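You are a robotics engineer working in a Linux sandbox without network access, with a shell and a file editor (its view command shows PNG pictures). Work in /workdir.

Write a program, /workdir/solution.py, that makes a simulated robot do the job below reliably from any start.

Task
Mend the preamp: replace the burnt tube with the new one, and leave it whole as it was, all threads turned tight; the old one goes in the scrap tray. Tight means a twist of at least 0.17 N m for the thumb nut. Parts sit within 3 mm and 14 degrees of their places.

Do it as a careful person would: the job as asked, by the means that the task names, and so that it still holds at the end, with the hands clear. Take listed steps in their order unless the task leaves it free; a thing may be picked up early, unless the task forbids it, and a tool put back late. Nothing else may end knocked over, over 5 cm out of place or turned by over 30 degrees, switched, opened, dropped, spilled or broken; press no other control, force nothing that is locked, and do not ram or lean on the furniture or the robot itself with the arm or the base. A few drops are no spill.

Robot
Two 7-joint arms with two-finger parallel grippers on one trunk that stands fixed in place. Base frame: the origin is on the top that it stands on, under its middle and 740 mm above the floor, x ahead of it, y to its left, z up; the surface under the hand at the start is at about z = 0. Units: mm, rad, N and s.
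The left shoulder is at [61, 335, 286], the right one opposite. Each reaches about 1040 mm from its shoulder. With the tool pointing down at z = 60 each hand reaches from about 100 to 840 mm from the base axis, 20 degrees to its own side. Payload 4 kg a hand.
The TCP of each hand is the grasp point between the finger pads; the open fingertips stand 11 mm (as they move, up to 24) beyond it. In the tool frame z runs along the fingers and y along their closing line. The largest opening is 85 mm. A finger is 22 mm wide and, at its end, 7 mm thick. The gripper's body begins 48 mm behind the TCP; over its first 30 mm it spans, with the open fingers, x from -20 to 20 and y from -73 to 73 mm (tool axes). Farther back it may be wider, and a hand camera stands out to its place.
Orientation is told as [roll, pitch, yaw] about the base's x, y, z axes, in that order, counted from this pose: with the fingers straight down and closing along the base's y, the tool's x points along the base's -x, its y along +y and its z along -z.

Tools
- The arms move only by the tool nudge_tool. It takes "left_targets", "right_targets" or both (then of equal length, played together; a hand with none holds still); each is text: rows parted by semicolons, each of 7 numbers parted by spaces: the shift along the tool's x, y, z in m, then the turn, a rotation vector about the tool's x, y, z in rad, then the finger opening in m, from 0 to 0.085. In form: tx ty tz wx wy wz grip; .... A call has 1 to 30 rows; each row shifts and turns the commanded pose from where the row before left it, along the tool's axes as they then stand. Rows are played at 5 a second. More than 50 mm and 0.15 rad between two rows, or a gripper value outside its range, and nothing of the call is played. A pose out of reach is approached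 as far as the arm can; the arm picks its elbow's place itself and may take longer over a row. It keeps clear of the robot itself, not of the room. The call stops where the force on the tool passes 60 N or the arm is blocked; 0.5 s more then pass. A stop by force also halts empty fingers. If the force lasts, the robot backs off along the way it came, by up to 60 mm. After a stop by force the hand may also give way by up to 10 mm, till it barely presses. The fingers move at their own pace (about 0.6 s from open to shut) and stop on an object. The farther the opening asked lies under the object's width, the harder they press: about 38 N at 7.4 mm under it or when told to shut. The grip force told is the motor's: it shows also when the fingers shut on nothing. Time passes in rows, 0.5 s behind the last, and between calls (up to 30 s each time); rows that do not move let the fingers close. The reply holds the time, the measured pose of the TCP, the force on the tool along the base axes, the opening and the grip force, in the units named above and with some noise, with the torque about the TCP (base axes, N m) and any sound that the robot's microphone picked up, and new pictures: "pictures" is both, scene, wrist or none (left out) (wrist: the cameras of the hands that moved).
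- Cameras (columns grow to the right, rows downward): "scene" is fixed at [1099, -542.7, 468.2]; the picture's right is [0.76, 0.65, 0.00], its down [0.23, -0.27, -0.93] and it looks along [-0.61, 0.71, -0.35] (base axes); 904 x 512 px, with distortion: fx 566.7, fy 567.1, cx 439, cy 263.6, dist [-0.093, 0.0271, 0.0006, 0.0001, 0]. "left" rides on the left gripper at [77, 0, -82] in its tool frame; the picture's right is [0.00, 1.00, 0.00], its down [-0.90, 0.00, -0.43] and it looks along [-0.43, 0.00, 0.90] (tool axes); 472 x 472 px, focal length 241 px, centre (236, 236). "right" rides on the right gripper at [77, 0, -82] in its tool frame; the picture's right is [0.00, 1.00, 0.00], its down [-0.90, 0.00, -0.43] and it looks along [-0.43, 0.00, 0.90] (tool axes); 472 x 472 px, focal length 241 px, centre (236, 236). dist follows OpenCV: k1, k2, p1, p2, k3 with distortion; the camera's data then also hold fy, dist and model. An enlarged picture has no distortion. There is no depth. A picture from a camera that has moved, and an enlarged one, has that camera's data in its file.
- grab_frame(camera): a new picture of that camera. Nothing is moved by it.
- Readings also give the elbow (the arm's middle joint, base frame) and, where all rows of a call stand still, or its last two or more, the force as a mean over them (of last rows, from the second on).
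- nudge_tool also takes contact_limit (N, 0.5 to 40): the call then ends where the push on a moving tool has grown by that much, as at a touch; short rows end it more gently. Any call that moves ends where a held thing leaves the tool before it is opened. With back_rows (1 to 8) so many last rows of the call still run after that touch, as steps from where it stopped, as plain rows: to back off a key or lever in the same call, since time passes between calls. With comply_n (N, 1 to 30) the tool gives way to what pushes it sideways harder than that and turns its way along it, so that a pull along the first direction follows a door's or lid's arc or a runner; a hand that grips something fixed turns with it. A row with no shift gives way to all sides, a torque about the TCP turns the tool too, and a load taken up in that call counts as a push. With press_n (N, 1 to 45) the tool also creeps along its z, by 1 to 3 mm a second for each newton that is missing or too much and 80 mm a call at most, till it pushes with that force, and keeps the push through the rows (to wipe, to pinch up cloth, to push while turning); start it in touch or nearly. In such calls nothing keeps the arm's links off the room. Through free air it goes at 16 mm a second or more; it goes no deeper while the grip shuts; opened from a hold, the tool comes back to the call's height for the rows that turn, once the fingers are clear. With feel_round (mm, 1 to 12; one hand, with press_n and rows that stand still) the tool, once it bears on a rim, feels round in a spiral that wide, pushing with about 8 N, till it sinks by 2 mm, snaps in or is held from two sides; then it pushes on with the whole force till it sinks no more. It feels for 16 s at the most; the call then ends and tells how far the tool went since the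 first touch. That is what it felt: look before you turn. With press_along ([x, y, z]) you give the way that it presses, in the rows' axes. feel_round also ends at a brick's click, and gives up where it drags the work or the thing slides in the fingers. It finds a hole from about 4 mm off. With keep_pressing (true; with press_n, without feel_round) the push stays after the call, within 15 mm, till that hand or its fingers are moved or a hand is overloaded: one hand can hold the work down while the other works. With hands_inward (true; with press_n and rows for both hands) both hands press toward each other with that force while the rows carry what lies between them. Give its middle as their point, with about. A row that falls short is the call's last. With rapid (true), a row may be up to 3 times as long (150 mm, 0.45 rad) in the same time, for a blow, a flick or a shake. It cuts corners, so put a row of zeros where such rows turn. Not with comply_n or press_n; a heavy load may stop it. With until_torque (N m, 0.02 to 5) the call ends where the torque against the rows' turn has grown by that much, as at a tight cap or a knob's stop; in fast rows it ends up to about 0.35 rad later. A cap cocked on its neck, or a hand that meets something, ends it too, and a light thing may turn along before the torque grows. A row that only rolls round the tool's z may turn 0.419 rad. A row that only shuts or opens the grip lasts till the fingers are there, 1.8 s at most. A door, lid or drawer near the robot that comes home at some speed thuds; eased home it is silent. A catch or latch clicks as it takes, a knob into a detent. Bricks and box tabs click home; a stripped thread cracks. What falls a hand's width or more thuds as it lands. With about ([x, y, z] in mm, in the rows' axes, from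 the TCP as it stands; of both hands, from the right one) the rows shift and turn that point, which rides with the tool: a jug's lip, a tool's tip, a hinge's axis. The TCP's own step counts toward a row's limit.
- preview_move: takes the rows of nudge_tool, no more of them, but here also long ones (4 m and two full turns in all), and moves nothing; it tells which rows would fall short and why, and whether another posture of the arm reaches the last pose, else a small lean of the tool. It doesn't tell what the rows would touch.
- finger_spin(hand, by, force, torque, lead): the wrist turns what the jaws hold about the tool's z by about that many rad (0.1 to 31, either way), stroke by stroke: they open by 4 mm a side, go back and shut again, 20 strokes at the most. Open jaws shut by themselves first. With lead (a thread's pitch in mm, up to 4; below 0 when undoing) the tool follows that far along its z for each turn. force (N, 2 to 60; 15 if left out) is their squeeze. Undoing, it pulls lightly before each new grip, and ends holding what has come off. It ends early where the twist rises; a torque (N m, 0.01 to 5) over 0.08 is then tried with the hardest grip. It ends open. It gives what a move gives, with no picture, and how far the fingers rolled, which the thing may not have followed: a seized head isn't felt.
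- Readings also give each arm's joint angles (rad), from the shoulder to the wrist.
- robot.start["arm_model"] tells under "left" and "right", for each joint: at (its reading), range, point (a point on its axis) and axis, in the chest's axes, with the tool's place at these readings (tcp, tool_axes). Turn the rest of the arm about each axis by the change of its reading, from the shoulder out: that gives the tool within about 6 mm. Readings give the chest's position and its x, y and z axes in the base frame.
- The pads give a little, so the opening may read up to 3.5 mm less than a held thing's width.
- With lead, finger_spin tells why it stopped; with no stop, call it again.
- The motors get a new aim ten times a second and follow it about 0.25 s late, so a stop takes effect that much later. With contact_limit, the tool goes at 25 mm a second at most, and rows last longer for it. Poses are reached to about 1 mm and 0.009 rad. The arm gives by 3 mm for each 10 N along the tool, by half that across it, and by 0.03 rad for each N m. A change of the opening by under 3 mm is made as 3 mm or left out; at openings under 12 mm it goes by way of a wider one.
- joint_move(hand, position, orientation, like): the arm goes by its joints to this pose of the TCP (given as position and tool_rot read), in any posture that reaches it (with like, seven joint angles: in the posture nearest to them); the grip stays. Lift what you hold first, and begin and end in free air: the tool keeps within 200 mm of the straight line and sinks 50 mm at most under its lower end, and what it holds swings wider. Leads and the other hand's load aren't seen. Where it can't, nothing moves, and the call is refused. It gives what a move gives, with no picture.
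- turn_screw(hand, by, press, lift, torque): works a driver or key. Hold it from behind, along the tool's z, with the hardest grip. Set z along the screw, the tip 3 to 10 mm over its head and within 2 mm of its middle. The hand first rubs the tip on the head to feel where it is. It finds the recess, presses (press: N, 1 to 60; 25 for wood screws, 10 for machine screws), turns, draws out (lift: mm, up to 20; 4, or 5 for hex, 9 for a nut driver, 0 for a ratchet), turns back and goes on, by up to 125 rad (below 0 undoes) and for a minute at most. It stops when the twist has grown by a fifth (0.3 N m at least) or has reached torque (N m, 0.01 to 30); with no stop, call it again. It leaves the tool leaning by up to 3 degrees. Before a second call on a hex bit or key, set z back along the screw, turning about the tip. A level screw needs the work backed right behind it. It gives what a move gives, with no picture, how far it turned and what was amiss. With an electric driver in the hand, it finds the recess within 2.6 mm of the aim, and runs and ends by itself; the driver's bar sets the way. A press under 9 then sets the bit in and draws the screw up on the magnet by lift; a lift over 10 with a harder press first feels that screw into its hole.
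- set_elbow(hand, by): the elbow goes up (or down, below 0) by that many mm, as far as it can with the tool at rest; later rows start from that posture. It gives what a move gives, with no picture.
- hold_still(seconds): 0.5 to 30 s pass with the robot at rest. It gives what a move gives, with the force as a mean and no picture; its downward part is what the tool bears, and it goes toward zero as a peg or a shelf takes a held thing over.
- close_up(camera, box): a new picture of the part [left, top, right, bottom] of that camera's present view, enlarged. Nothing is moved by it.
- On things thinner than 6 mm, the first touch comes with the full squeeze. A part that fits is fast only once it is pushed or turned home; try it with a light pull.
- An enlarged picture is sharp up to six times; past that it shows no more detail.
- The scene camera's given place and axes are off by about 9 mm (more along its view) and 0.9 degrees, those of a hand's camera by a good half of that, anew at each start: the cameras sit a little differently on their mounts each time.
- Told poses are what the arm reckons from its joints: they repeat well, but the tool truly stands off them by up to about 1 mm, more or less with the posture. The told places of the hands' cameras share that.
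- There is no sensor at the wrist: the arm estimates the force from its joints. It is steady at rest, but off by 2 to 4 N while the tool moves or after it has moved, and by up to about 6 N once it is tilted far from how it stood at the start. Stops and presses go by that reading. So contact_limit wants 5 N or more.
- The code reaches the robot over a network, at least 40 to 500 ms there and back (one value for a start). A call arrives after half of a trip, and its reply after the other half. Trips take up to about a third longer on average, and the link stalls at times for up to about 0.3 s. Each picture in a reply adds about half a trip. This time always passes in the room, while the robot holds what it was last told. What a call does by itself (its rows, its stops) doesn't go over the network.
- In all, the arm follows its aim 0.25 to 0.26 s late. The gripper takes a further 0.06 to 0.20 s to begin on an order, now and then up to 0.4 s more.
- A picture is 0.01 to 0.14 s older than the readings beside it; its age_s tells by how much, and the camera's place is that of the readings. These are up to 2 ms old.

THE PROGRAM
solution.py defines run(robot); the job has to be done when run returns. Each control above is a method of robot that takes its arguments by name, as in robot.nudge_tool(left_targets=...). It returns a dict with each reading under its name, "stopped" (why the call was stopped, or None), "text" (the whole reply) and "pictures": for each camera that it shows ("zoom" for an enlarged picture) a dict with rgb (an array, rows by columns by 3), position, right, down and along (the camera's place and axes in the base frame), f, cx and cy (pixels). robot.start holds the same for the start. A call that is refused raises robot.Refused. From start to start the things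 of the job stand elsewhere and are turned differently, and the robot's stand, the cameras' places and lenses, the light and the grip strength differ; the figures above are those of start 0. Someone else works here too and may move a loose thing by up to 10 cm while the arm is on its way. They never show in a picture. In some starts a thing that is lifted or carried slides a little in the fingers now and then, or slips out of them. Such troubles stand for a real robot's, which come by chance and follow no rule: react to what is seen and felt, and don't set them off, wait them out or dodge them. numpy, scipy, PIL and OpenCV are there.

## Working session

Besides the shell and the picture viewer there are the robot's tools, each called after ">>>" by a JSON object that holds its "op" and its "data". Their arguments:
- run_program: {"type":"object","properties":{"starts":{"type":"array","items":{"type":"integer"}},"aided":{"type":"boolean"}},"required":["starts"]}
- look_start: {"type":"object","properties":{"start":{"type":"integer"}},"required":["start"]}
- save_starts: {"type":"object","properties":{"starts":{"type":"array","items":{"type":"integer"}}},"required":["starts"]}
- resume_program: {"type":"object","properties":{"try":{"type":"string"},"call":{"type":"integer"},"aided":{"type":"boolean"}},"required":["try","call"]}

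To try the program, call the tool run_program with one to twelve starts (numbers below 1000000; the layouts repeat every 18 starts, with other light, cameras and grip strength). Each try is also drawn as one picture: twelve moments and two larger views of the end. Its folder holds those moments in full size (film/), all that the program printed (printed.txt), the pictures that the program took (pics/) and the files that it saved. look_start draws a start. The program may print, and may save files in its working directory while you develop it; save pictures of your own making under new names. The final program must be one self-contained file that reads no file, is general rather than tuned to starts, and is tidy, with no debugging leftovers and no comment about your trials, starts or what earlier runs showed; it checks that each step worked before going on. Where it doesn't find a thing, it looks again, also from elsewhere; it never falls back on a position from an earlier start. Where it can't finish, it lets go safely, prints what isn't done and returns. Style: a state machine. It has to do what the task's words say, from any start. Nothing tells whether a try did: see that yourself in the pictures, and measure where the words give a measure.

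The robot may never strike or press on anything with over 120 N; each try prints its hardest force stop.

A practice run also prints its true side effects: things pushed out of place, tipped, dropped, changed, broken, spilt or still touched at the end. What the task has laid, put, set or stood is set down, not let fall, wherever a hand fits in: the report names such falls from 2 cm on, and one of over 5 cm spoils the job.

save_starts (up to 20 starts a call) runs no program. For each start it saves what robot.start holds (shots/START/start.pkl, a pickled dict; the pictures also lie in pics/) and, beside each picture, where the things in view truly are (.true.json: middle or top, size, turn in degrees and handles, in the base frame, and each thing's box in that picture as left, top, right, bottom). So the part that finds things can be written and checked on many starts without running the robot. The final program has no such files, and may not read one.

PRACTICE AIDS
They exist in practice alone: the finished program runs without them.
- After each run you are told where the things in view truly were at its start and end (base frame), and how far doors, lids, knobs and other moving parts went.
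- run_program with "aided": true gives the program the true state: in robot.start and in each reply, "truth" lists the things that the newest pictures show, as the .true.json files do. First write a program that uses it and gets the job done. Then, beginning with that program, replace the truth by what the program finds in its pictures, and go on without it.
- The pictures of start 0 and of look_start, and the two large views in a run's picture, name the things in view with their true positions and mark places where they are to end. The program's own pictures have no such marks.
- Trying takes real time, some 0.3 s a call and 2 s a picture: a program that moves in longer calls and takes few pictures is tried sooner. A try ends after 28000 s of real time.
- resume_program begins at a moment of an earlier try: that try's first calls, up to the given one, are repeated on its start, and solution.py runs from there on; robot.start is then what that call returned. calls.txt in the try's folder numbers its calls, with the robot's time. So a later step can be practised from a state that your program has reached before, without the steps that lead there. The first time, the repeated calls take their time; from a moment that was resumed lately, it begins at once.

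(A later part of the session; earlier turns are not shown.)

```bash
cd /workdir/dev && cat things.py arm.py
```

```text
# ---------------------------------------------------------------- the things of the job

BOARD_TOP, DECK, BLOCK_TOP, TRAY_FLOOR = 9.0, 63.0, 25.0, 13.0
STUD_SPAN, STUD_TOP, SOCKET_SPAN, SOCKET_TOP = 94.0, 80.0, 25.0, 66.0
FLANGE, CAGE_HEIGHT, NUT_HEIGHT = 3.0, 86.0, 15.0
BASE_RADIUS, BASE_HEIGHT, GLASS_RADIUS, GLASS_HEIGHT = 15.3, 20.0, 14.0, 58.5
TUBE_HEIGHT, SPIGOT = 71.5, 12.0
BOARD_COLOUR = vec(154, 106, 87)


def patch(low, high, z, pitch):
    """Level points that fill a rectangle."""
    return np.unique(Box(ORIGIN, (*low, z), (*high, z)).points(pitch), axis=0)


def border(low, high, z, pitch):
    return rectangle(ORIGIN, low, high, z, ANY, pitch).points


def circle(radius, z, count):
    return ring(ORIGIN, radius, z, ANY, count).points


class Thing:
    """Something on the bench: its shape, where it was last seen, and how far the job is with it."""
    size, width, height = 50.0, None, 0.0
    floors, grain, turns = [BOARD_TOP], 4.0, np.radians(np.arange(0, 180, 7.5))
    survey_height, least_score, least_share, good_share = 240.0, 0.3, 0.5, 0.76
    spread, reaches = (4, 4, 0, 0, 0, 0.1), (6, 4, 2.5, 1.5, 1, 0.7)
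    play, tilts = None, [0.0]

    def __init__(self, name, status=None):
        self.name, self.status, self.frame = name, status, None

    def middle(self, frame):
        box = self.boxes(frame)[0]
        return frame.out((box.low + box.high) / 2)

    def points(self, frame, pitch=25.0):
        return np.vstack([box.points(pitch) for box in self.boxes(frame)])

    def variants(self, frame):
        """Frames that a rough search may confuse with this one."""
        return [frame]

    def resting(self, spot, floor):
        """Its frame when it rests at a level frame that the search has found; floor tells the heights there."""
        return spot.lifted(floor(spot.p) + self.height)


class Preamp(Thing):
    """Its frame lies at table height midway between the studs, with x toward the knobs."""
    size = 170.0
    turns = np.radians(np.arange(0, 360, 6.0))

    def boxes(self, frame):
        return [Box(frame, (-119.8, -124.6, BOARD_TOP), (49.8, 124.6, DECK)),
                Box(frame, (-116, -112, DECK), (-62, 112, 114)),
                Box(frame, (50, -112, 22), (65, -58, 50))]

    def edges(self, view, frame):
        chassis, *fittings = self.boxes(frame)
        return silhouette(view, chassis, BRIGHT, 7.0).behind(view, fittings)

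    def pattern(self, z):
        return [(border((-45, -116), (42, 116), z + DECK, 25.0), "cream white wood"),
                (np.vstack([patch((-102, y), (-78, y + 44), z + 110, 22.0) for y in (-95, 48)]), "grey black"),
                (border((-145, -150), (80, 150), z + 30, 25.0), "brown red")]

    def stud(self, side):
        return self.frame.moved((0, side * STUD_SPAN, STUD_TOP))

    def socket(self, side):
        return self.frame.moved((0, side * SOCKET_SPAN, SOCKET_TOP))


class Cage(Thing):
    """Its frame lies in the middle of its foot, with y along the flanges."""
    size, width, grain, floors = 120.0, 50.0, 6.0, [BOARD_TOP, DECK]
    play, tilts = (3, 0.3, 3, 0.005, 0.04, 0.01), [-0.1, 0.0, 0.1]

    def boxes(self, frame):
        return [Box(frame, (-25, -55, 0), (25, 55, CAGE_HEIGHT)), Box(frame, (-14, -108, 0), (14, 108, FLANGE))]

    def edges(self, view, frame):
        body, flanges = self.boxes(frame)
        return Edges.joined(silhouette(view, body, DARK, 8.0).behind(view, [flanges]),
                            silhouette(view, flanges, DARK, 4.0).behind(view, [body]))

    def pattern(self, z):
        return [(patch((-21, -51), (21, 51), z + CAGE_HEIGHT, 10.0), "black grey"),
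                (np.vstack([patch((-10, y), (10, y + 30), z + FLANGE, 10.0) for y in (-104, 74)]), "black grey"),
                (border((-22, -116), (22, 116), z, 10.0), "not black grey")]


class Nut(Thing):
    """Its frame lies in the middle of its top face."""
    size, width, height = 24.0, 24.6, NUT_HEIGHT
    floors, grain, turns, survey_height, least_score = [BOARD_TOP, DECK], 3.0, [0.0], 190.0, 0.38
    spread, play, reaches = (2, 2, 0, 0, 0, 0), (2, 0.3, 1, 0, 0.05, 0), (2.5, 1.5, 1, 0.6, 0.4)

    def __init__(self, name, status, side):
        super().__init__(name, status)
        self.side = side

    def boxes(self, frame):
        return [Box(frame, (-12.5, -12.5, -NUT_HEIGHT), (12.5, 12.5, 0))]

    def edges(self, view, frame):
        return Edges.joined(ring(frame, 12.05, 0.0, ANY), ring(frame, 3.33, 0.0, DARK, 32))

    def variants(self, frame):
        return near_by(frame, 3.5)

    def pattern(self, z):
        return [(circle(11.0, z + NUT_HEIGHT, 16), "brass"), (circle(11.0, z, 16), "brass"),
                (circle(18.0, z + NUT_HEIGHT / 2, 16), "not brass"), (circle(24.0, z + NUT_HEIGHT / 2, 16), "not brass")]


class Stud(Thing):
    """Its frame lies in the middle of its tip."""
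    size = 14.0

    def boxes(self, frame):
        return [Box(frame, (-3, -3, DECK - STUD_TOP), (3, 3, 0))]

    def edges(self, view, frame):
        return Edges.joined(ring(frame, 2.1, 0.0, BRIGHT, 24), flanks(view, frame, 3.0, -12.0, -3.0, BRIGHT))


class Tube(Thing):
    """Its frame lies under its base, with z toward the dome and x toward the key once that is seen."""
    size, width = 55.0, 28.0
    floors, turns = [BOARD_TOP, DECK], np.radians(np.arange(0, 360, 10.0))
    least_score, least_share = 0.22, 0.53
    spread, play, tilts = (1.5, 4, 4, 0.2, 0.06, 0), (3, 0.3, 3, 0.01, 0.1, 0.01), np.linspace(-0.3, 0.3, 7)
    reaches, glass, cap = (6, 4, 2.5, 1.5, 1.3), COOL, DARK
    # Circles round the axis: radius, height, contrast toward the dome, and the steepness of sight that shows them.
    bands = [(BASE_RADIUS, BASE_HEIGHT, BRIGHT, -1, 0.45), (BASE_RADIUS, 18.3, DARK, 0.45, 1),
             (11.8, 19.0, BRIGHT, 0.75, 1), (12.3, 27.0, BRIGHT, -1, 1), (13.8, 53.5, DARK, -1, 1)]

    def boxes(self, frame):
        return [Box(frame, (-14.5, -14.5, 0), (14.5, 14.5, TUBE_HEIGHT)), Box(frame, (-6, -6, -SPIGOT), (6, 6, 0))]

    def edges(self, view, frame):
        eye = unit(frame.into(view.eye) - BASE_HEIGHT * UP)
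        base, glass, cap = (COOL, self.glass, self.cap) if abs(frame.R[2, 2]) < 0.5 else (DARK, ANY, ANY)
        parts = [flanks(view, frame, BASE_RADIUS, 0.0, BASE_HEIGHT, base),
                 rim(view, frame, BASE_RADIUS, 0.0, -1, DARK, 32),
                 flanks(view, frame, GLASS_RADIUS, BASE_HEIGHT + 3, GLASS_HEIGHT, glass, 10),
                 dome(view, frame, GLASS_RADIUS, GLASS_HEIGHT, cap)]
        for radius, height, contrast, flattest, steepest in self.bands:
            arc = ring(frame, radius, height, contrast, 32)
            arc.seen &= (arc.inward @ frame.R @ unit(at_height(eye, 0)) < -0.4) & (flattest < eye[2] <= steepest)
            arc.inward = frame.R[:, 2] + (eye[2] > 0.45) * arc.inward
            parts.append(arc)
        return Edges.joined(*parts)

    def pattern(self, z):
        return [(patch((-27, -11), (-12, 11), z + 14, 5.0), "black"),
                (patch((-5, -7), (34, 7), z + 14, 5.0), "grey black"),
                (border((-44, -20), (46, 20), z + 14, 6.0), "not grey black")]

    def variants(self, frame):
        flipped = frame.moved((0, 0, TUBE_HEIGHT - SPIGOT), (math.pi, 0, 0))
        shifts = [(0, 0), (0, -7), (0, 7), (4, 0), (-4, 0), (0, -14), (0, 14)]
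        return [start.moved((0, across, along)) for start in (frame, flipped) for across, along in shifts]

    def resting(self, spot, floor):
        base, dome = (spot(x, 0, max(floor(spot.p), min(floor(spot(x, 0, 0)), BOARD_TOP)) + BASE_RADIUS) for x in (-28, 28))
        return Frame((base + dome) / 2, axes(UP, dome - base)).moved((0, 0, (SPIGOT - TUBE_HEIGHT) / 2))

    def keyed(self, view, frame):
        """The frame turned to the white stripe on the base, if the picture shows that."""
        angles = np.arange(0, 2 * math.pi, 2 * math.pi / 180)
        rings = np.array([frame.out(circle(BASE_RADIUS + 0.4, z, len(angles))) for z in (6, 9, 12, 15)])
        pale = np.median(view.colours(rings).min(axis=-1), axis=0)
        pale = (np.roll(pale, 1) + pale + np.roll(pale, -1)) / 3
        ridge = pale - np.maximum(np.roll(pale, 6), np.roll(pale, -6))
        facing = np.cos(angles - bearing(frame.into(view.eye))) > 0.5
        best = int(np.argmax(ridge * (facing & view.shows(rings).all(axis=0))))
        if ridge[best] < 45 or not facing[best]:
            return None
        steps = np.arange(-5, 6)
        weights = np.clip(pale[(best + steps) % len(angles)] - (pale[best] - ridge[best] / 2), 0, None)
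        return frame.moved((0, 0, 0), (0, 0, angles[1] * (best + steps @ weights / weights.sum())))

    @staticmethod
    def side_grasp(slant, camera, along):
        """The tool in the tube's frame, coming from its x side at a slant to the axis.

        The camera stands toward the dome (1) or the pins (-1). The fingertips end short of the far
        side, so the tube can be laid down; the pads bear on the glass this far along.
        """
        sine, cosine = math.sin(slant), math.cos(slant)
        offset = 23.5 * sine + 11 * abs(cosine) - 12.5
        return Frame((offset, 0, along + offset * cosine / sine),
                     axes(camera * vec(-cosine, 0, sine), vec(-sine, 0, -cosine)))


class BurntTube(Tube):
    """Its glass is sooty and its mirror has turned white."""
    glass, cap, least_score, good_share = DARK, ANY, 0.35, 0.62
    play, tilts = (3, 0.3, 3, 0.01, 0.02, 0.01), [0.0]
    bands = [(BASE_RADIUS, 18.3, DARK, 0.45, 1), (GLASS_RADIUS, 56.0, BRIGHT, -1, 1)]

    def pattern(self, z):
        return [(patch((-27, -11), (-12, 11), z + 14, 5.0), "black grey"),
                (patch((-5, -9), (20, 9), z + 14, 5.0), "not white cream wood red"),
                (patch((30, -7), (36, 7), z + 14, 5.0), "white cream"),
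                (border((-44, -20), (46, 20), z + 14, 6.0), "not grey black")]


class Block(Thing):
    """The wooden holder on the board; its frame lies at the mouth of its hole."""
    size, least_score = 40.0, 0.55
    turns = np.radians(np.arange(0, 90, 7.5))

    def boxes(self, frame):
        return [Box(frame, (-25, -25, BOARD_TOP - BLOCK_TOP), (25, 25, 0))]

    def edges(self, view, frame):
        return Edges.joined(rectangle(frame, (-25, -25), (25, 25), 0.0, BRIGHT, 5.0), ring(frame, 11.0, 0.0, DARK, 24))

    def pattern(self, z):
        return [(border((-22, -22), (22, 22), BLOCK_TOP, 5.0), "wood cream white brass"),
                (circle(5.0, BLOCK_TOP, 6), "brown black grey"),
                (border((-30, -30), (30, 30), BLOCK_TOP, 6.0), "brown")]

    def resting(self, spot, floor):
        return spot.lifted(BLOCK_TOP)


class Tray(Thing):
    """Its frame lies in the middle of its floor, with x along its length."""
    size, height, grain, least_score, reaches = 85.0, 4.0, 5.0, 0.35, (6, 4, 2.5, 2)

    def boxes(self, frame):
        return [Box(frame, (-65, -50, -4), (65, 50, 0)),
                Box(frame, (-65, -50, 0), (-60, 50, 20)), Box(frame, (60, -50, 0), (65, 50, 20)),
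                Box(frame, (-65, -50, 0), (65, -45, 20)), Box(frame, (-65, 45, 0), (65, 50, 20))]

    def edges(self, view, frame):
        return rectangle(frame, (-64.5, -49.2), (64.5, 49.2), 20.0, RED, 7.0, 10.0)

    def pattern(self, z):
        return [(border((-x, 15 - x), (x, x - 15), z + 22, 10.0), names)
                for x, names in ((55, "red"), (62, "red"), (67, "not red"), (74, "not red"))]


def lying(x, y, z, yaw):
    """The frame of a tube that lies with its middle here and its dome toward this bearing."""
    return Frame(vec(x, y, z), axes(UP, heading(yaw))).moved((0, 0, (SPIGOT - TUBE_HEIGHT) / 2))


# ---------------------------------------------------------------- the arms

class Trouble(Exception):
    """A step did not work out; the state machine picks up from where things now are."""


Posture = collections.namedtuple("Posture", "stretch bend roll lean forearm")


class Rig:
    """The robot, its newest readings and what it has heard."""

    def __init__(self, robot):
        self.robot, self.readings, self.sounds = robot, dict(robot.start), []
        self.arms = [Arm(self, "right", -1.0), Arm(self, "left", 1.0)]

    def call(self, name, **arguments):
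        try:
            reply = getattr(self.robot, name)(**arguments)
        except self.robot.Refused as refusal:
            for arm in self.arms:
                arm.aim = arm.tool
            raise Trouble(f"{name} was refused: {refusal}") from refusal
        self.readings.update(reply)
        self.sounds += re.findall("pop|snap", str(reply.get("heard", "")))
        return reply

    def listen(self):
        """The pops and snaps of tubes leaving and taking their sockets since it was last asked."""
        sounds, self.sounds = self.sounds, []
        return sounds


class Arm:
    UPPER, FORE, HAND = 421.0, 314.5, 310.0

    def __init__(self, rig, side, sign):
        self.rig, self.side, self.sign = rig, side, sign
        self.shoulder = vec(61.0, 335.0 * sign, 286.0)
        self.home = Frame((520.0, 490.0 * sign, 350.0), hand_down(0.0))
        self.lens = rig.readings["pictures"][side]
        self.mount, self.gain = np.zeros(6), np.ones(3)
        self.aim, self.grip = self.tool, min(85.0, self.opening)
        self.load = self.hold = None

    def read(self, name):
        return self.rig.readings[self.side + "_" + name]

    @property
    def tool(self):
        return Frame(self.read("position"), Rotation.from_euler("xyz", self.read("tool_rot")).as_matrix() @ DOWN)

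    @property
    def opening(self):
        return self.read("opening")

    def carrying(self, place):
        """The tool's pose that has the load at this place."""
        return place @ self.hold.inverse()

    # Reach

    def posture(self, pose):
        """How the arm stands at this pose with its elbow up."""
        span = pose(0, 0, -self.HAND) - self.shoulder
        stretch = np.linalg.norm(span)
        cosine = (self.FORE ** 2 + stretch ** 2 - self.UPPER ** 2) / (2 * self.FORE * stretch)
        fore = turn(unit(np.cross(UP, span)) * math.acos(np.clip(cosine, -1, 1))) @ unit(span)
        hinge = np.cross(fore, pose.R[:, 2])
        roll = self.sign * math.atan2(-hinge @ pose.R[:, 0], -hinge @ pose.R[:, 1])
        lean = (span - self.FORE * fore) @ heading(bearing(span)) / self.UPPER
        return Posture(stretch, math.acos(np.clip(fore @ pose.R[:, 2], -1, 1)), roll, lean, fore)

    def ease(self, *poses, passing=False):
        """How far the hardest of these poses lies within reach, roughly in mm.

        A pose to work at also keeps off the wrist's stop and off an upright upper arm.
        """
        margins = []
        for stretch, bend, roll, lean, _ in map(self.posture, poses):
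            margins += [722 - stretch, stretch - 280, 200 * (1.97 - bend), 200 * (bend - 0.25)]
            margins += [] if passing else [200 * (2.95 - abs(roll)), 200 * (lean - 0.1)]
        return min(margins)

    def raised(self, pose, height):
        """The pose lifted toward this height as far as the arm reaches, drawn in a little if need be."""
        for lift in np.arange(height - pose.p[2], 0, -10.0):
            lifted = pose.lifted(lift)
            inward = 1.2 * max(self.posture(lifted).stretch - 720, 0)
            lifted.p -= inward * heading(bearing(pose.p - self.shoulder))
            if inward < 6 + 0.25 * lift and self.ease(lifted, passing=True) > 0:
                return lifted
        return pose

    def vantage(self, point, distance, roll=0.0):
        """A pose that points at a place from above, leaning no more than the reach asks."""
        away = bearing(point - self.shoulder)
        for lean in np.arange(0, 1.0, 0.15):
            R = turn(lean * np.cross(heading(away), UP)) @ hand_down(away + roll)
            pose = Frame(point - distance * R[:, 2], R)
            if self.ease(pose) > 10:
                break
        return pose

    def room(self, pose, opening, boxes, extra=None):
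        """The least gap between these boxes and the hand, the forearm and extra points of the tool."""
        points = hand_points(round(opening))
        if extra is not None:
            points = np.vstack([points, extra])
        slack = 0.04 * np.linalg.norm(points - vec(0, 0, 20), axis=1)
        forearm = pose(0, 0, -self.HAND) - np.outer([0, 80, 160, 240], self.posture(pose).forearm)
        points, slack = np.vstack([pose.out(points), forearm]), np.append(slack, [70] * 4)
        return min((box.distance(points) - slack).min() for box in boxes)

    # Rows

    def path(self, start, goal, step=35.0, arc=0.14):
        """Poses along a straight line, rolling the way round that spares the wrist's stop."""
        relative = start.R.T @ goal.R
        swing = np.cross(UP, relative[:, 2])
        swing *= math.acos(np.clip(relative[2, 2], -1, 1)) / max(np.linalg.norm(swing), 1e-9)
        twist = rotvec(turn(-swing) @ relative)[2]

        def between(share):
            return Frame(start.p + share * (goal.p - start.p), start.R @ turn(share * swing) @ yawed(share * twist))

        at_start = np.linalg.norm(rotvec(start.R.T @ self.tool.R)) < 0.3
        roll = self.read("joint angles")[6] if at_start else 0.0
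        for share in np.linspace(0, 1, 9):
            roll += wrap(self.posture(between(share)).roll - roll)
        if abs(roll) > math.pi + 0.1:
            twist -= self.sign * math.copysign(2 * math.pi, roll)
        count = math.ceil(max(np.linalg.norm(goal.p - start.p) / step,
                              math.hypot(np.linalg.norm(swing), twist) / arc, 1))
        return [between(k / count) for k in range(1, count + 1)]

    def row(self, pose):
        """One row toward a pose, rounded as the robot rounds it; the aim follows."""
        shift, spin = np.round(self.aim.into(pose.p), 1), np.round(rotvec(self.aim.R.T @ pose.R), 3)
        self.aim = self.aim.moved(shift, spin)
        return "%.4f %.4f %.4f %.3f %.3f %.3f %.4f" % (*(shift / 1000), *spin, self.grip / 1000)

    def line(self, goal, step=35.0, arc=0.14):
        return [self.row(pose) for pose in self.path(self.aim, goal, step, arc)]

    def rest(self, count=1, grip=None):
        self.grip = self.grip if grip is None else grip
        return [self.row(self.aim) for _ in range(count)]

    def play(self, rows, **options):
        """Plays rows and tells why they were stopped, if they were."""
        stopped = None
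        while rows and not stopped:
            targets = {self.side + "_targets": "; ".join(rows[:30])}
            stopped, rows = self.rig.call("nudge_tool", **targets, **options)["stopped"], rows[30:]
        if stopped:
            self.aim = self.tool
        if self.load and abs(self.opening - self.load.width) > 4.5:
            lost, self.load = self.load, None
            lost.frame, lost.status = self.tool @ self.hold, "lost"
            raise Trouble(f"the {lost.name} has left the fingers")
        return stopped

    # Moves

    def move(self, *poses, step=35.0):
        """Goes through free air and comes to rest; a second go takes out the drift of a long way."""
        for way, drift, slack in ((poses, 1.8, 15.0), (poses[-1:], 4.0, 4.0)):
            stopped = self.play([row for pose in way for row in self.line(pose, step)] + self.rest(1))
            off = self.tool.inverse() @ poses[-1]
            miss = max(np.linalg.norm(off.p), 100 * np.linalg.norm(rotvec(off.R)))
            if not stopped and miss < drift:
                return
            self.aim = self.tool
            if stopped or miss > slack:
                break
        raise Trouble(f"the {self.side} hand did not get to its pose: {stopped or 'it fell short'}")

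    def contorted(self):
        """Whether the shoulder has swung into a posture that would soon meet a stop."""
        swing, lean, twist = self.read("joint angles")[:3]
        return lean < 0 or max(abs(swing), abs(twist)) > 1.75

    def unwind(self):
        """Rises clear of everything and goes home by the joints, into the plain elbow-up posture."""
        self.aim = self.tool
        self.play(self.line(self.raised(self.aim, 400.0)) + self.rest(1))
        self.rig.call("joint_move", hand=self.side, position=self.home.lifted(50).p.tolist(),
                      orientation=[0.0, 0.0, math.pi], like=[-0.33, 0.6, 0.0, 0.9, 0.0, 1.6, 0.33])
        self.aim = self.tool
        self.move(self.home)

    def settle(self, pose, tolerance=0.4):
        """Goes to a pose near by and trims off what the joints' friction leaves."""
        self.move(pose, step=10.0)
        for _ in range(4):
            off = pose.p - self.tool.p
            if np.hypot(*off[:2]) < tolerance:
                break
            self.play(self.line(Frame(self.aim.p + at_height(off, 0), self.aim.R)) + self.rest(1))

    def feel(self, height, limit=7.0, step=1.5):
        """Goes straight up or down by this much, and tells whether something was in the way."""
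        return bool(self.play(self.line(self.aim.lifted(height), step), contact_limit=limit))

        self.play(self.rest(1, opening) + self.rest(1))

    def seize(self, thing):
        """Shuts the fingers on a thing where it was last seen."""
        before = self.grip
        self.set_grip(max(thing.width - 12, 0))
        if abs(self.opening - thing.width) > 3.5:
            self.set_grip(before)
            raise Trouble(f"the fingers did not shut on the {thing.name}")
        hold = self.tool.inverse() @ thing.frame
        hold.p[1] -= thing.middle(hold)[1]
        self.load, self.hold = thing, hold
        thing.frame, thing.status = None, "held"

    def release(self, opening, status):
        thing, self.load = self.load, None
        thing.frame, thing.status = self.tool @ self.hold, status
        self.set_grip(opening)

    # Pictures

    def view(self, picture):
        return View(picture, self.tool, self.opening, self.mount, self.gain)

    def look(self, point=None, radius=None):
        """A picture from this hand: all of it, or the part within a radius of a place."""
        if point is None:
            return self.view(self.rig.call("grab_frame", camera=self.side)["pictures"][self.side])
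        whole = self.view(self.lens)
        size = min(whole.image.shape[:2])
        half = int(np.clip(radius * whole.scale(point), size / 12 + 1, size / 2))
        left, top = np.clip(whole.project(point) - half, 0, size - 2 * half).astype(int).tolist()
        box = [left, top, left + 2 * half, top + 2 * half]
        return self.view(self.rig.call("close_up", camera=self.side, box=box)["pictures"]["zoom"])
```

```bash
cd /workdir/dev && cat bench.py
```

```text
# ---------------------------------------------------------------- looking, planning and carrying

class Bench:
    """What is known of the things on the bench, and the means to find and move them."""

    def __init__(self, robot):
        self.rig = Rig(robot)
        self.arms = self.rig.arms
        self.preamp, self.block, self.tray = Preamp("preamp"), Block("tube holder"), Tray("scrap tray")
        self.cage = Cage("cage", "fitted")
        self.nuts = [Nut("right thumb nut", "tight", -1), Nut("left thumb nut", "tight", 1)]
        self.new, self.good = Tube("new tube", "loose"), Tube("good tube", "plugged")
        self.old = BurntTube("burnt tube", "plugged")
        self.things = [self.preamp, self.block, self.tray, self.cage, self.new, self.good, self.old] + self.nuts
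        self.station = None

    # Obstacles

    def boxes(self, *ignored):
        return [box for thing in self.things if thing.frame and thing.status != "lost" and thing not in ignored
                for box in thing.boxes(thing.frame)]

    def furniture(self, sunk=0.0):
        """The table, the work board and the leaflet that leans behind it."""
        table = Box(ORIGIN, (-2000, -2000, -100), (2000, 2000, -sunk))
        if self.station is None:
            return [table, Box(ORIGIN, (-2000, -2000, 0), (2000, 2000, 270))]
        return [table, Box(self.station, (-165, -260, -50), (175, 280, BOARD_TOP - sunk)),
                Box(self.station.moved((-205, 10, 0), (0, -0.5, 0)), (-60, -215, -30), (0, 215, 305))]

    def obstacles(self, *ignored):
        return self.furniture(2.5) + self.boxes(*ignored)

    def floor(self, point):
        """The height of what a small thing would lie on at this place."""
        boxes = self.furniture()[:2] + [thing.boxes(thing.frame)[0] for thing in (self.preamp, self.tray) if thing.frame]
        tops = [box.frame(0, 0, box.high[2])[2] for box in boxes]
        return max(top for box, top in zip(boxes, tops) if box.distance(at_height(point, top - 1)) < 0)

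    # Moving about

    def margin(self, arm, pose, opening, boxes, extra=None, lift=40.0):
        """How comfortable a working pose is; below zero it cannot be taken."""
        ease = arm.ease(pose, pose.lifted(lift))
        if ease < 0:
            return ease - 50
        room = arm.room(pose, opening, boxes, extra)
        return 4 * min(room, 4.5) + (0.3 * min(ease, 50) if room > 0 else 0)

    def travel(self, arm, goal, grip=None):
        """Takes a hand up, across and down to a pose, as low as is safe, with the other hand at home."""
        for other in self.arms:
            if other is not arm and np.linalg.norm(other.aim.p - other.home.p) > 10:
                self.fly(other, other.home)
        self.fly(arm, goal, grip)

    def fly(self, arm, goal, grip=None):
        if arm.contorted() and not arm.load:
            arm.unwind()
        grip = arm.grip if grip is None else grip
        opening = arm.opening if arm.load else grip
        extra = arm.load.points(arm.hold) if arm.load else None
        boxes, routes = self.obstacles(), []
        for height in np.arange(min(arm.aim.p[2], goal.p[2]), 440, 12.0):
            up, over = arm.raised(arm.aim, height), arm.raised(goal, height)
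            poses = [up] + arm.path(up, over, 20.0)
            room = min(arm.room(pose, opening, boxes, extra) for pose in poses)
            routes.append((min(room, arm.ease(*poses, passing=True) + 15), -height, up, over))
            if routes[-1][0] > 6:
                break
        margin, _, up, over = max(routes, key=lambda route: route[:2])
        if margin < 0:
            raise Trouble(f"there is no free way for the {arm.side} hand")
        if grip != arm.grip and up is not arm.aim:
            arm.move(up)
        arm.grip = grip
        arm.move(up, over, goal)

    def nearest_arm(self, point):
        """The arm at work if it reaches a place well, else the one that reaches it better."""
        def merit(arm):
            above = Frame(point + 130 * UP, hand_down(bearing(point - arm.shoulder)))
            return arm.ease(above) + 60 * (np.linalg.norm(arm.aim.p - arm.home.p) > 10)
        return max(self.arms, key=merit)

    def hover(self, arm, point, distance, roll=0.0, aside=0.0):
        """Brings the open hand's camera over a place."""
        boxes = self.obstacles()
        for extra in np.arange(0, 300, 15.0):
            pose = arm.vantage(point, distance + extra, roll).moved((aside, 0, 0))
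            if arm.room(pose, 85, boxes) > 10:
                break
        self.travel(arm, pose, 85.0)

    # Looking

    def locate(self, thing, views, guess, spread, reaches, about=None):
        """Fits a thing's outline near a guess; spread allows shifts and turns along the axes of about."""
        about = about or guess
        local, spread, others = about.inverse() @ guess, np.array(spread, float), self.boxes(thing)
        free = np.eye(6)[spread > 0]

        def place(values):
            return about.moved(*(values @ free).reshape(2, 3)) @ local

        values, share = fit(views, lambda values, view: thing.edges(view, place(values)).behind(view, others),
                            np.zeros(len(free)), spread[spread > 0], reaches)
        return place(values), share

    def best_fit(self, thing, view, guesses, spread, about=None):
        """Fits from the first guess, which is the likeliest, and unless that is good from the best of the others."""
        others = self.boxes(thing)

        def merit(frame, reach=thing.reaches[-1]):
            return support(view, thing.edges(view, frame).behind(view, others), reach) / view.scale(frame.p)

        fits = [self.locate(thing, [view], guesses[0], spread, thing.reaches, about)]
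        if fits[0][1] < thing.good_share:
            for guess in sorted(guesses[1:], key=lambda guess: -merit(guess, 3.0))[:14]:
                fits.append(self.locate(thing, [view], guess, spread, thing.reaches, about))
        merits = [merit(frame) for frame, _ in fits]
        merits[0] += 0.15 * abs(merits[0])
        return fits[int(np.argmax(merits))]

    def candidates(self, thing, view, near, radius, count):
        """Free places near a point where a picture shows something like the thing at rest, best first."""
        found, others = [], self.boxes(thing)
        pitch = thing.grain * np.clip(radius / 100, 1 / 3, 1)
        for floor in thing.floors:
            for spot, score in search([view], thing.pattern(floor), near, radius, pitch, thing.turns,
                                      others + self.furniture()[2:], 6):
                frame = thing.resting(spot, self.floor)
                inside = thing.middle(frame) + 0.6 * (thing.points(frame, 6.0) - thing.middle(frame))
                free = thing is self.tray or all(box.distance(inside).min() > 0 for box in others)
                on_table = self.station.into(spot.p)[0] < 215
                if score > thing.least_score and abs(self.floor(spot.p) - floor) < 20 and free and on_table:
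                    found.append((score, frame))
        return [frame for _, frame in sorted(found, key=lambda entry: -entry[0])][:count]

    def recognise(self, thing, view, near, radius=25.0):
        """Fixes a thing's place if this close picture shows it near a point."""
        for guess in self.candidates(thing, view, near, radius, 1):
            frame, share = self.best_fit(thing, view, thing.variants(guess), thing.spread)
            if share > thing.least_share:
                thing.frame = frame
                return True
        return False

    def attempt(self, action, *arguments):
        """Tells whether an action worked."""
        try:
            action(*arguments)
            return True
        except Trouble as trouble:
            print(f"{action.__name__}: {trouble}")
            return False

    def look_down(self, point, distance, roll=0.0):
        """Brings a camera over a place; gives its arm, or None if neither gets there."""
        for arm in sorted(self.arms, key=lambda arm: arm is not self.nearest_arm(point)):
            if not arm.load and self.attempt(self.hover, arm, point, distance, roll):
                return arm
        return None

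    def find(self, thing, near):
        """Looks for a thing round a place and then all over the bench; gives the close picture of it."""
        before, thing.frame = thing.frame, None
        spots = [(0, -200), (0, 200), (110, 0), (0, -420), (0, 420), (-130, -150), (-130, 150), (170, -300), (170, 300)]
        spots = sorted((self.station(u, v, 20) for u, v in spots), key=lambda spot: np.linalg.norm(spot - near))
        try:
            for index, spot in enumerate([at_height(near, 20)] + spots):
                arm = self.look_down(spot, thing.survey_height, (0.0, 0.9, -0.9)[index % 3])
                for guess in self.candidates(thing, arm.look(), spot, 240, 2) if arm else []:
                    middle = thing.middle(guess)
                    arm = self.look_down(middle, 1.8 * thing.size)
                    view = arm and arm.look(middle, thing.size + 15)
                    if view and self.recognise(thing, view, middle):
                        return view
            raise Trouble(f"the {thing.name} is nowhere to be seen")
        finally:
            thing.frame = thing.frame or before

    def see_preamp(self, view, reaches=(8, 5, 3, 1.5, 1, 0.7)):
        """Follows the preamp, which creeps under the work, with all that is mounted on it."""
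        before = self.preamp.frame
        frame, share = self.locate(self.preamp, [view], before, (3, 3, 0, 0, 0, 0.02), reaches)
        if share < 0.45:
            self.preamp.status = "lost"
            raise Trouble("the preamp is not where it was")
        self.shift_preamp(frame)

    def shift_preamp(self, frame):
        shift = frame @ self.preamp.frame.inverse()
        for thing in self.things[3:]:
            if thing.frame and self.floor(thing.frame.p) == DECK:
                thing.frame = shift @ thing.frame
        self.preamp.frame = frame

    def see_load(self, arm, view):
        """Measures how the held thing sits in the fingers, as it may have slid."""
        thing = arm.load
        slides = [(0, 0, 0), *itertools.product(range(-15, 16, 5), range(-4, 21, 4), thing.tilts)]
        guesses = [view.tool.moved((x, 0, z), (0, tilt, 0)) @ arm.hold for x, z, tilt in slides]
        frame, share = self.best_fit(thing, view, guesses, thing.play, view.tool)
        if share > thing.least_share:
            arm.hold = view.tool.inverse() @ frame

    def see_nut_on_stud(self, arm, nut, height, doubt):
        """Measures a nut together with the chassis and the cage under it; gives its top's height."""
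        start = self.preamp.frame.moved((0, nut.side * STUD_SPAN, 0))
        view = arm.look(start(0, nut.side * 8, 72), 52)

        def places(values):
            stud = start.moved((*values[:2], 0), (0, 0, values[2]))
            preamp = stud.moved((0, -nut.side * STUD_SPAN, 0))
            return preamp, preamp.moved((*values[3:5], DECK)), stud.lifted(values[5])

        def outline(values, view):
            preamp, cage, top = places(values)
            return Edges.joined(self.preamp.edges(view, preamp).behind(view, self.cage.boxes(cage) + nut.boxes(top)),
                                self.cage.edges(view, cage).behind(view, nut.boxes(top)), nut.edges(view, top))

        values, _ = fit([view], outline, [0, 0, 0, 0, 0, height], [3, 3, 0.015, 0.5, 0.5, doubt],
                        (6, 4, 2.5, 1.5, 1, 0.6, 0.4))
        preamp, cage, top = places(values)
        if self.locate(nut, [view], top, (0.2, 0.2, 0, 0, 0, 0), (0.5,))[1] < nut.least_share:
            raise Trouble(f"the {nut.name} is not seen on its stud")
        self.shift_preamp(preamp)
        self.cage.frame, nut.frame = cage, top
        return values[5]

    # Carrying

    def descend(self, arm, pose, slack=3.0):
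        """Lowers the open hand round a thing, feeling its way."""
        arm.settle(pose.lifted(arm.aim.p[2] - pose.p[2]), 0.5)
        arm.feel(pose.p[2] - arm.aim.p[2], limit=9.0, step=4.0)
        if arm.tool.p[2] > pose.p[2] + slack:
            arm.move(pose.lifted(45))
            raise Trouble("something is in the way of the fingers")

    def lower(self, arm, places, clearance, slack, tolerance=0.4):
        """Feels the load down at one place after another, until it bears no higher than the slack allows."""
        for place in places:
            pose = arm.carrying(place)
            arm.settle(pose.lifted(clearance), tolerance)
            arm.feel(pose.p[2] - 6 - arm.aim.p[2])
            if arm.tool.p[2] < pose.p[2] + slack:
                return
            self.rise(arm, 4)
        self.rise(arm, 25)
        raise Trouble(f"the {arm.load.name} does not go down into its place")

    def rise(self, arm, height):
        arm.move(arm.raised(arm.aim, arm.aim.p[2] + height), step=12.0)

    def plan_tube(self, tube, slants, sources, targets):
        """The best arm, side grasp, first frame and last frame to take a tube from one place to another."""
        boxes, plans = self.obstacles(tube), []
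        for arm, slant, camera, along in itertools.product(self.arms, slants, (1, -1), (40, 46, 34, 52, 27, 20, 14, 8)):
            grasp = tube.side_grasp(slant, camera, along)
            ends = []
            for frames in (sources, targets):
                margins = [self.margin(arm, frame @ grasp, TUBE_GAP, boxes) for frame in frames]
                ends.append((max(margins), frames[int(np.argmax(margins))]))
                if ends[-1][0] < 0:
                    break
            margins = [margin for margin, _ in ends]
            merit = min(margins) + 0.1 * sum(margins) - 0.1 * abs(along - 41) - 0.5 * slants.index(slant)
            plans.append((merit - 100 * (min(margins) < 0), arm, grasp, ends[0][1], ends[-1][1]))
        merit, *plan = max(plans, key=lambda entry: entry[0])
        return plan if merit > -50 else None
```

```bash
cd /workdir/dev && sed -n 1,330p job.py
```

```text
# ---------------------------------------------------------------- the job

SWING, NUT_GAP, NUT_GRIP, TUBE_GAP, CAGE_GAP = 0.6, 32.0, 12.0, 37.0, 68.0
PATIENCE, MOST_STEPS, PROOF_TWIST = 4, 120, 0.24
SEATED = DECK + FLANGE + NUT_HEIGHT
STROKE_RISE = 2 * SWING / (2 * math.pi)


class Job(Bench):
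    """The state machine: each state is one checked step, and next_state reads what is still to do."""

    def __init__(self, robot):
        super().__init__(robot)
        self.surveyed = self.keyed = False
        self.first_sight, self.target, self.burnt_side = True, None, None

    def next_state(self):
        if not self.surveyed:
            return self.survey,
        if "pop" in self.rig.listen():
            for tube in (self.new, self.good):
                tube.status = "unseated" if tube.status == "plugged" else tube.status
        inside = self.old.status == "plugged" or self.new.status != "plugged" or self.good.status != "plugged"
        if self.preamp.status == "lost":
            return self.refind_preamp,
        for arm in self.arms:
            if arm.load in self.nuts:
                return (self.park_nut if inside or self.cage.status != "fitted" else self.start_nut), arm
            if arm.load is self.cage:
                return (self.park_cage if inside else self.fit_cage), arm
            if arm.load is self.old:
                return self.scrap_old_tube, arm
            if arm.load is self.new:
                return (self.plug_new_tube if self.keyed else self.set_down_new_tube), arm
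        for thing, state in zip([self.cage, self.new, self.old] + self.nuts,
                                [self.refind_cage] + [self.refind_tube] * 2 + [self.refind_nut] * 2):
            if thing.status == "lost":
                return state, thing
        if self.old.status == "loose":
            return self.fetch_old_tube,
        if self.new.status == "loose":
            return self.fetch_new_tube,
        if inside:
            for nut in self.nuts:
                if nut.status in ("tight", "threaded"):
                    return self.unscrew_nut, nut
            if self.cage.status == "fitted":
                return self.take_cage,
            if self.old.status == "plugged":
                return self.pull_old_tube,
            if self.new.status == "standing":
                return self.take_new_tube,
            return self.press_tube, self.new if self.new.status == "unseated" else self.good
        if self.cage.status == "parked":
            return self.take_cage,
        for nut in self.nuts:
            if nut.status != "tight":
                return (self.screw_nut if nut.status == "threaded" else self.take_nut), nut
        return None

    def run(self):
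        setbacks = collections.Counter()
        for _ in range(MOST_STEPS):
            step = self.next_state()
            if step is None or setbacks[step] > PATIENCE:
                break
            setbacks[step] += not self.attempt(*step)
        for arm in sorted(self.arms, key=lambda arm: not arm.load):
            if arm.load and not self.attempt(self.put_away, arm) and arm.load:
                self.attempt(self.let_go, arm)
            self.attempt(self.fly, arm, arm.home) or self.attempt(arm.unwind)
        self.report()

    def report(self):
        wanted = {self.old: "scrapped", self.new: "plugged", self.good: "plugged", self.cage: "fitted",
                  self.nuts[0]: "tight", self.nuts[1]: "tight"}
        left = [f"the {thing.name} is {thing.status}, not {status}" for thing, status in wanted.items()
                if thing.status != status]
        print("Not done: " + "; ".join(left) + "." if left else "The preamp is mended.")

    # Getting to know the bench

    def survey(self):
        views = [arm.view(arm.lens) for arm in self.arms]
        for arm in self.arms:
            arm.unwind()
        self.station = None
        for arm in self.arms + [None]:
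            frame, score = search(views, self.preamp.pattern(0), vec(500, 0, 0), 350, 10, self.preamp.turns)[0]
            if score > 0.4 and self.first_sight or arm is None:
                break
            self.travel(arm, Frame((470, 120 * arm.sign, 400), hand_down(-0.6 * arm.sign)), 85.0)
            views.append(arm.look())
        self.first_sight = False
        self.mount_on(frame)
        self.station = frame
        views = [view for arm in self.arms[::-1] for view in self.calibrate(arm)]
        self.station = self.preamp.frame
        for thing, side in ((self.block, -1), (self.tray, 1)):
            near = self.station(0, 205 * side, 20)
            if not any(self.recognise(thing, view, near, 110) for view in views[::-1]):
                self.find(thing, near)
        self.surveyed = True

    def mount_on(self, frame):
        """Places the preamp with its cage and nuts."""
        self.preamp.frame, self.cage.frame = frame, frame.lifted(DECK)
        for nut in self.nuts:
            nut.frame = frame.moved((0, nut.side * STUD_SPAN, SEATED))

    def calibrate(self, arm):
        """Finds how a hand's camera sits on its mount, from three looks at the preamp."""
        start, views = self.preamp.frame, []
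        for roll, distance in ((1.1, 220), (0, 150), (-1.1, 150)):
            self.hover(arm, start(-20, 60 * arm.sign, 70), distance, roll * arm.sign)
            views.append(arm.look())

        def outline(values, view):
            view.place(values[:6])
            self.mount_on(start.moved((*values[6:8], 0), (0, 0, values[8])))
            return Edges.joined(*(thing.edges(view, thing.frame).behind(view, self.boxes(thing))
                                  for thing in [self.preamp, self.cage] + self.nuts))

        values, share = fit(views, outline, np.zeros(9), [5, 4, 8, 0.007, 0.007, 0.007, 10, 10, 0.06],
                            (18, 14, 10, 7, 4, 2.5, 1.5, 1, 1))
        for view in views:
            outline(values, view)
        if share < 0.5:
            raise Trouble("the preamp's outline does not fit")
        arm.mount, around = values[:6], self.preamp.frame.out(border((-150, -155), (95, 155), BOARD_TOP, 15.0))
        board = np.vstack([view.colours(around)[view.shows(around, self.boxes())] for view in views])
        gain = BOARD_COLOUR / np.median(board, axis=0)
        arm.gain[:] = gain / np.prod(gain) ** (1 / 3)
        return views

    def refind_preamp(self):
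        """Looks for the preamp from above, with a free hand, when a close look has missed it."""
        middle = self.preamp.frame(-30, 0, DECK)
        arm = min(self.arms, key=lambda arm: (arm.load is not None, np.linalg.norm(middle - arm.shoulder)))
        self.hover(arm, middle, 260)
        view = arm.look()
        guess, _ = search([view], self.preamp.pattern(0), middle, 160, 8, self.preamp.turns)[0]
        frame, share = self.locate(self.preamp, [view], guess, (10, 10, 0, 0, 0, 0.06), (16, 12, 8, 5, 3, 1.5, 1))
        if share < 0.45:
            raise Trouble("the preamp is not to be seen")
        self.shift_preamp(frame)
        self.preamp.status = None

    # Giving up

    def put_away(self, arm):
        if arm.load in self.nuts:
            self.park_nut(arm)
        elif arm.load is self.cage:
            self.park_cage(arm)
        elif abs((arm.aim @ arm.hold).R[2, 2]) > 0.9 and arm.load is self.new:
            self.target = level(*self.block.frame.p, (arm.aim @ arm.hold).yaw)
            self.set_down_new_tube(arm)
        else:
            self.let_go(arm)

    def let_go(self, arm):
        """Lowers the load until it bears on something, and opens the hand there."""
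        arm.feel(20 - arm.aim.p[2], step=4.0)
        arm.release(arm.load.width + 10, "loose")
        self.rise(arm, 50)

    # Lying tubes

    @staticmethod
    def round_about(frame):
        return [frame.moved((0, 0, 0), (0, 0, angle)) for angle in np.radians(np.arange(0, 360, 20))]

    def free_beds(self, tube):
        """Places on the board where a tube can lie with room all round it."""
        beds = [lying(*self.station(u, v, BOARD_TOP + BASE_RADIUS), self.station.yaw + k * math.pi / 2)
                for u, v in ((110, -190), (-95, -195), (115, -90), (115, 20), (115, 130)) for k in range(4)]
        return [bed for bed in beds if min(box.distance(tube.points(bed)).min() for box in self.boxes(tube)) > 22]

    def fetch_new_tube(self):
        """Picks up the lying tube so as to stand it in the holder, or failing that to lay it more handily."""
        tube, self.keyed = self.new, False
        view = self.find(tube, tube.middle(tube.frame) if tube.frame else self.block.frame.p)
        plan = (self.plan_tube(tube, [1.3, 1.05, 1.57], [tube.frame], self.round_about(self.block.frame))
                or self.plan_tube(tube, [1.57, 1.3, 1.85, 1.05], [tube.frame], self.free_beds(tube)))
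        if plan is None:
            raise Trouble("the fingers find no room round the new tube")
        arm, grasp, _, self.target = plan
        self.take_lying_tube(arm, tube, grasp, view)

    def fetch_old_tube(self):
        tube = self.old
        view = self.find(tube, tube.middle(tube.frame))
        plan = self.plan_tube(tube, [1.57, 1.3, 1.85, 1.05], [tube.frame], self.tray_beds())
        if plan is None:
            raise Trouble("the fingers find no room round the burnt tube")
        self.take_lying_tube(plan[0], tube, plan[1], view)

    def take_lying_tube(self, arm, tube, grasp, first):
        before = tube.middle(tube.frame)
        self.travel(arm, (tube.frame @ grasp).lifted(40), TUBE_GAP + 10)
        view = arm.look(before, 60)
        frame, share = self.locate(tube, [view], tube.frame, tube.spread, tube.reaches)
        if share < 0.42 or np.linalg.norm(tube.middle(frame) - before) > 7:
            raise Trouble(f"the {tube.name} is no longer where it was seen")
        both, share = self.locate(tube, [first, view], frame, (4, 4, 4, 0.1, 0.1, 0), (2.5, 1.5, 1.3))
        tube.frame = both if share > 0.42 else frame
        tube.frame = Frame(tube.frame.p, axes(UP, tube.frame.R[:, 2]))
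        arm.grip = TUBE_GAP
        self.descend(arm, tube.frame @ grasp)
        arm.seize(tube)
        self.rise(arm, 12)

    def set_down_new_tube(self, arm):
        tube, upright = self.new, self.target.R[2, 2] > 0.5
        self.travel(arm, arm.carrying(self.target).lifted(30))
        self.see_load(arm, arm.look(tube.middle(arm.tool @ arm.hold), 65))
        self.lower(arm, near_by(self.target, 5.0, arm.aim.yaw), 18 if upright else 8, 6.0, 0.8)
        arm.release(TUBE_GAP + 5, "standing" if upright else "loose")
        self.rise(arm, 70)

    def refind_tube(self, tube):
        """Finds out whether a tube that has left the fingers stands in its socket or the holder, or lies."""
        near = tube.middle(tube.frame)
        seats = [(self.block.frame, "standing")] if tube is self.new else []
        if self.burnt_side:
            seats.append((self.preamp.socket(self.burnt_side), "unseated" if tube is self.new else "plugged"))
        self.clear_hands()
        for seat, status in seats:
            if np.hypot(*(seat.p - near)[:2]) < 40:
                arm = self.nearest_arm(seat.p)
                self.hover(arm, tube.middle(seat), 95, aside=30)
                view = arm.look(tube.middle(seat), 60)
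                frame, share = self.best_fit(tube, view, near_by(seat, 5.0) + [seat.lifted(10)], (3, 3, 3, 0.05, 0.05, 0))
                if share > tube.least_share:
                    tube.frame, tube.status = frame, status
                    return
        tube.status = "missing" if tube is self.old else "lost"
        self.find(tube, near)
        in_tray = (abs(self.tray.frame.into(tube.middle(tube.frame))) < (55, 40, 25)).all()
        tube.status = "scrapped" if in_tray and tube is self.old else "loose"

    def clear_hands(self):
        """Draws a hand that has lost its load straight up out of the way."""
        for arm in self.arms:
            if arm.aim.p[2] < 260:
                self.rise(arm, 45)

    # Thumb nuts

    def nut_pose(self, nut, height, roll=0.0):
        """The tool over a stud with its camera away from the cage, to grip a nut whose top is this high."""
        stud = self.preamp.stud(nut.side)
        return Frame(at_height(stud.p, height + NUT_GRIP), hand_down(stud.yaw + nut.side * math.pi / 2 + roll))

    def nut_arm(self, nut):
        poses = [self.nut_pose(nut, height, roll) for height in (SEATED, SEATED + 45) for roll in (-SWING, 0, SWING)]
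        return max(self.arms, key=lambda arm: arm.ease(*poses))

    def reach_nut(self, nut, height, doubt):
        """Brings the open fingers round a nut on its stud; gives the arm and the nut's height."""
        arm = self.nut_arm(nut)
        self.travel(arm, self.nut_pose(nut, height + 22), NUT_GAP + 4)
        self.see_preamp(arm.look(), (8, 5, 3, 1.5))
        height = self.see_nut_on_stud(arm, nut, height, doubt)
        arm.grip = NUT_GAP
        self.descend(arm, self.nut_pose(nut, height))
        return arm, height

    def strokes(self, arm, nut, height, way, count):
        """Turns a nut off (way 1) or on (-1) by short strokes that keep clear of the cage; ends gripping it."""
        for first in range(0, count, 3):
            rows = []
            for _ in range(min(3, count - first)):
                rows += arm.rest(1, NUT_GAP) + arm.line(self.nut_pose(nut, height, -way * SWING), arc=0.41)
                rows += arm.rest(1) + arm.rest(1, 0.0)
                height = max(height + way * STROKE_RISE, SEATED)
                rows += arm.line(self.nut_pose(nut, height, way * SWING), arc=0.41) + arm.rest(1)
            if arm.play(rows) or abs(arm.opening - nut.width) > 2:
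                arm.set_grip(NUT_GAP)
                self.rise(arm, 25)
                raise Trouble(f"the {nut.name} could not be turned")
        return height

    def check_nut(self, arm, nut, height):
        """Lets go of a nut on its stud and measures its height."""
        arm.set_grip(NUT_GAP)
        arm.play(arm.line(self.nut_pose(nut, height), arc=0.41) + arm.rest(2))
        return self.see_nut_on_stud(arm, nut, height, 1.5)

    def unscrew_nut(self, nut):
        arm, height = self.reach_nut(nut, nut.frame.p[2], 0.3 if nut.status == "tight" else 1.5)
        nut.status = "threaded"
        for _ in range(14):
            count = int(np.clip(math.ceil((SEATED + 5.8 - height) / STROKE_RISE), 3, 12))
            height = self.check_nut(arm, nut, self.strokes(arm, nut, height, 1, count))
            if height > SEATED + 4.5:
                arm.settle(self.nut_pose(nut, height), 0.6)
                arm.seize(nut)
                low = arm.tool.p[2]
                arm.play(arm.line(arm.aim.lifted(3.5)) + arm.rest(2))
                if arm.tool.p[2] - low > 2.2 and not arm.feel(12.0, limit=9.0, step=3.0):
                    return
                arm.move(self.nut_pose(nut, height))
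                arm.release(NUT_GAP, "threaded")
        raise Trouble(f"the {nut.name} does not come off")

    def nut_grasps(self, top):
        return [Frame(top + NUT_GRIP * UP, hand_down(self.preamp.frame.yaw + angle))
                for angle in np.radians(np.arange(0, 360, 30))]

    def park_nut(self, arm):
        nut = arm.load
        boxes = self.obstacles()
        spots = [(35, 110), (-38, 105), (35, 85), (90, 160), (-100, 160)]
        options = []
        for rank, (u, v) in enumerate(spots):
            spot = self.preamp.frame(u, v * nut.side, 0)
            for pose in self.nut_grasps(at_height(spot, self.floor(spot) + NUT_HEIGHT)):
                away = abs(wrap(pose.yaw - arm.aim.yaw))
                margin = self.margin(arm, pose.lifted(1), NUT_GAP, boxes, nut.points(arm.hold) - vec(0, 0, 6))
                options.append((min(margin, 15) - 2 * rank - away, pose))
        pose = max(options, key=lambda option: option[0])[1]
        self.travel(arm, pose.lifted(18))
        self.lower(arm, [pose @ arm.hold], 18, 9.0, 1.0)
        arm.release(NUT_GAP, "parked")
        self.rise(arm, 30)
```

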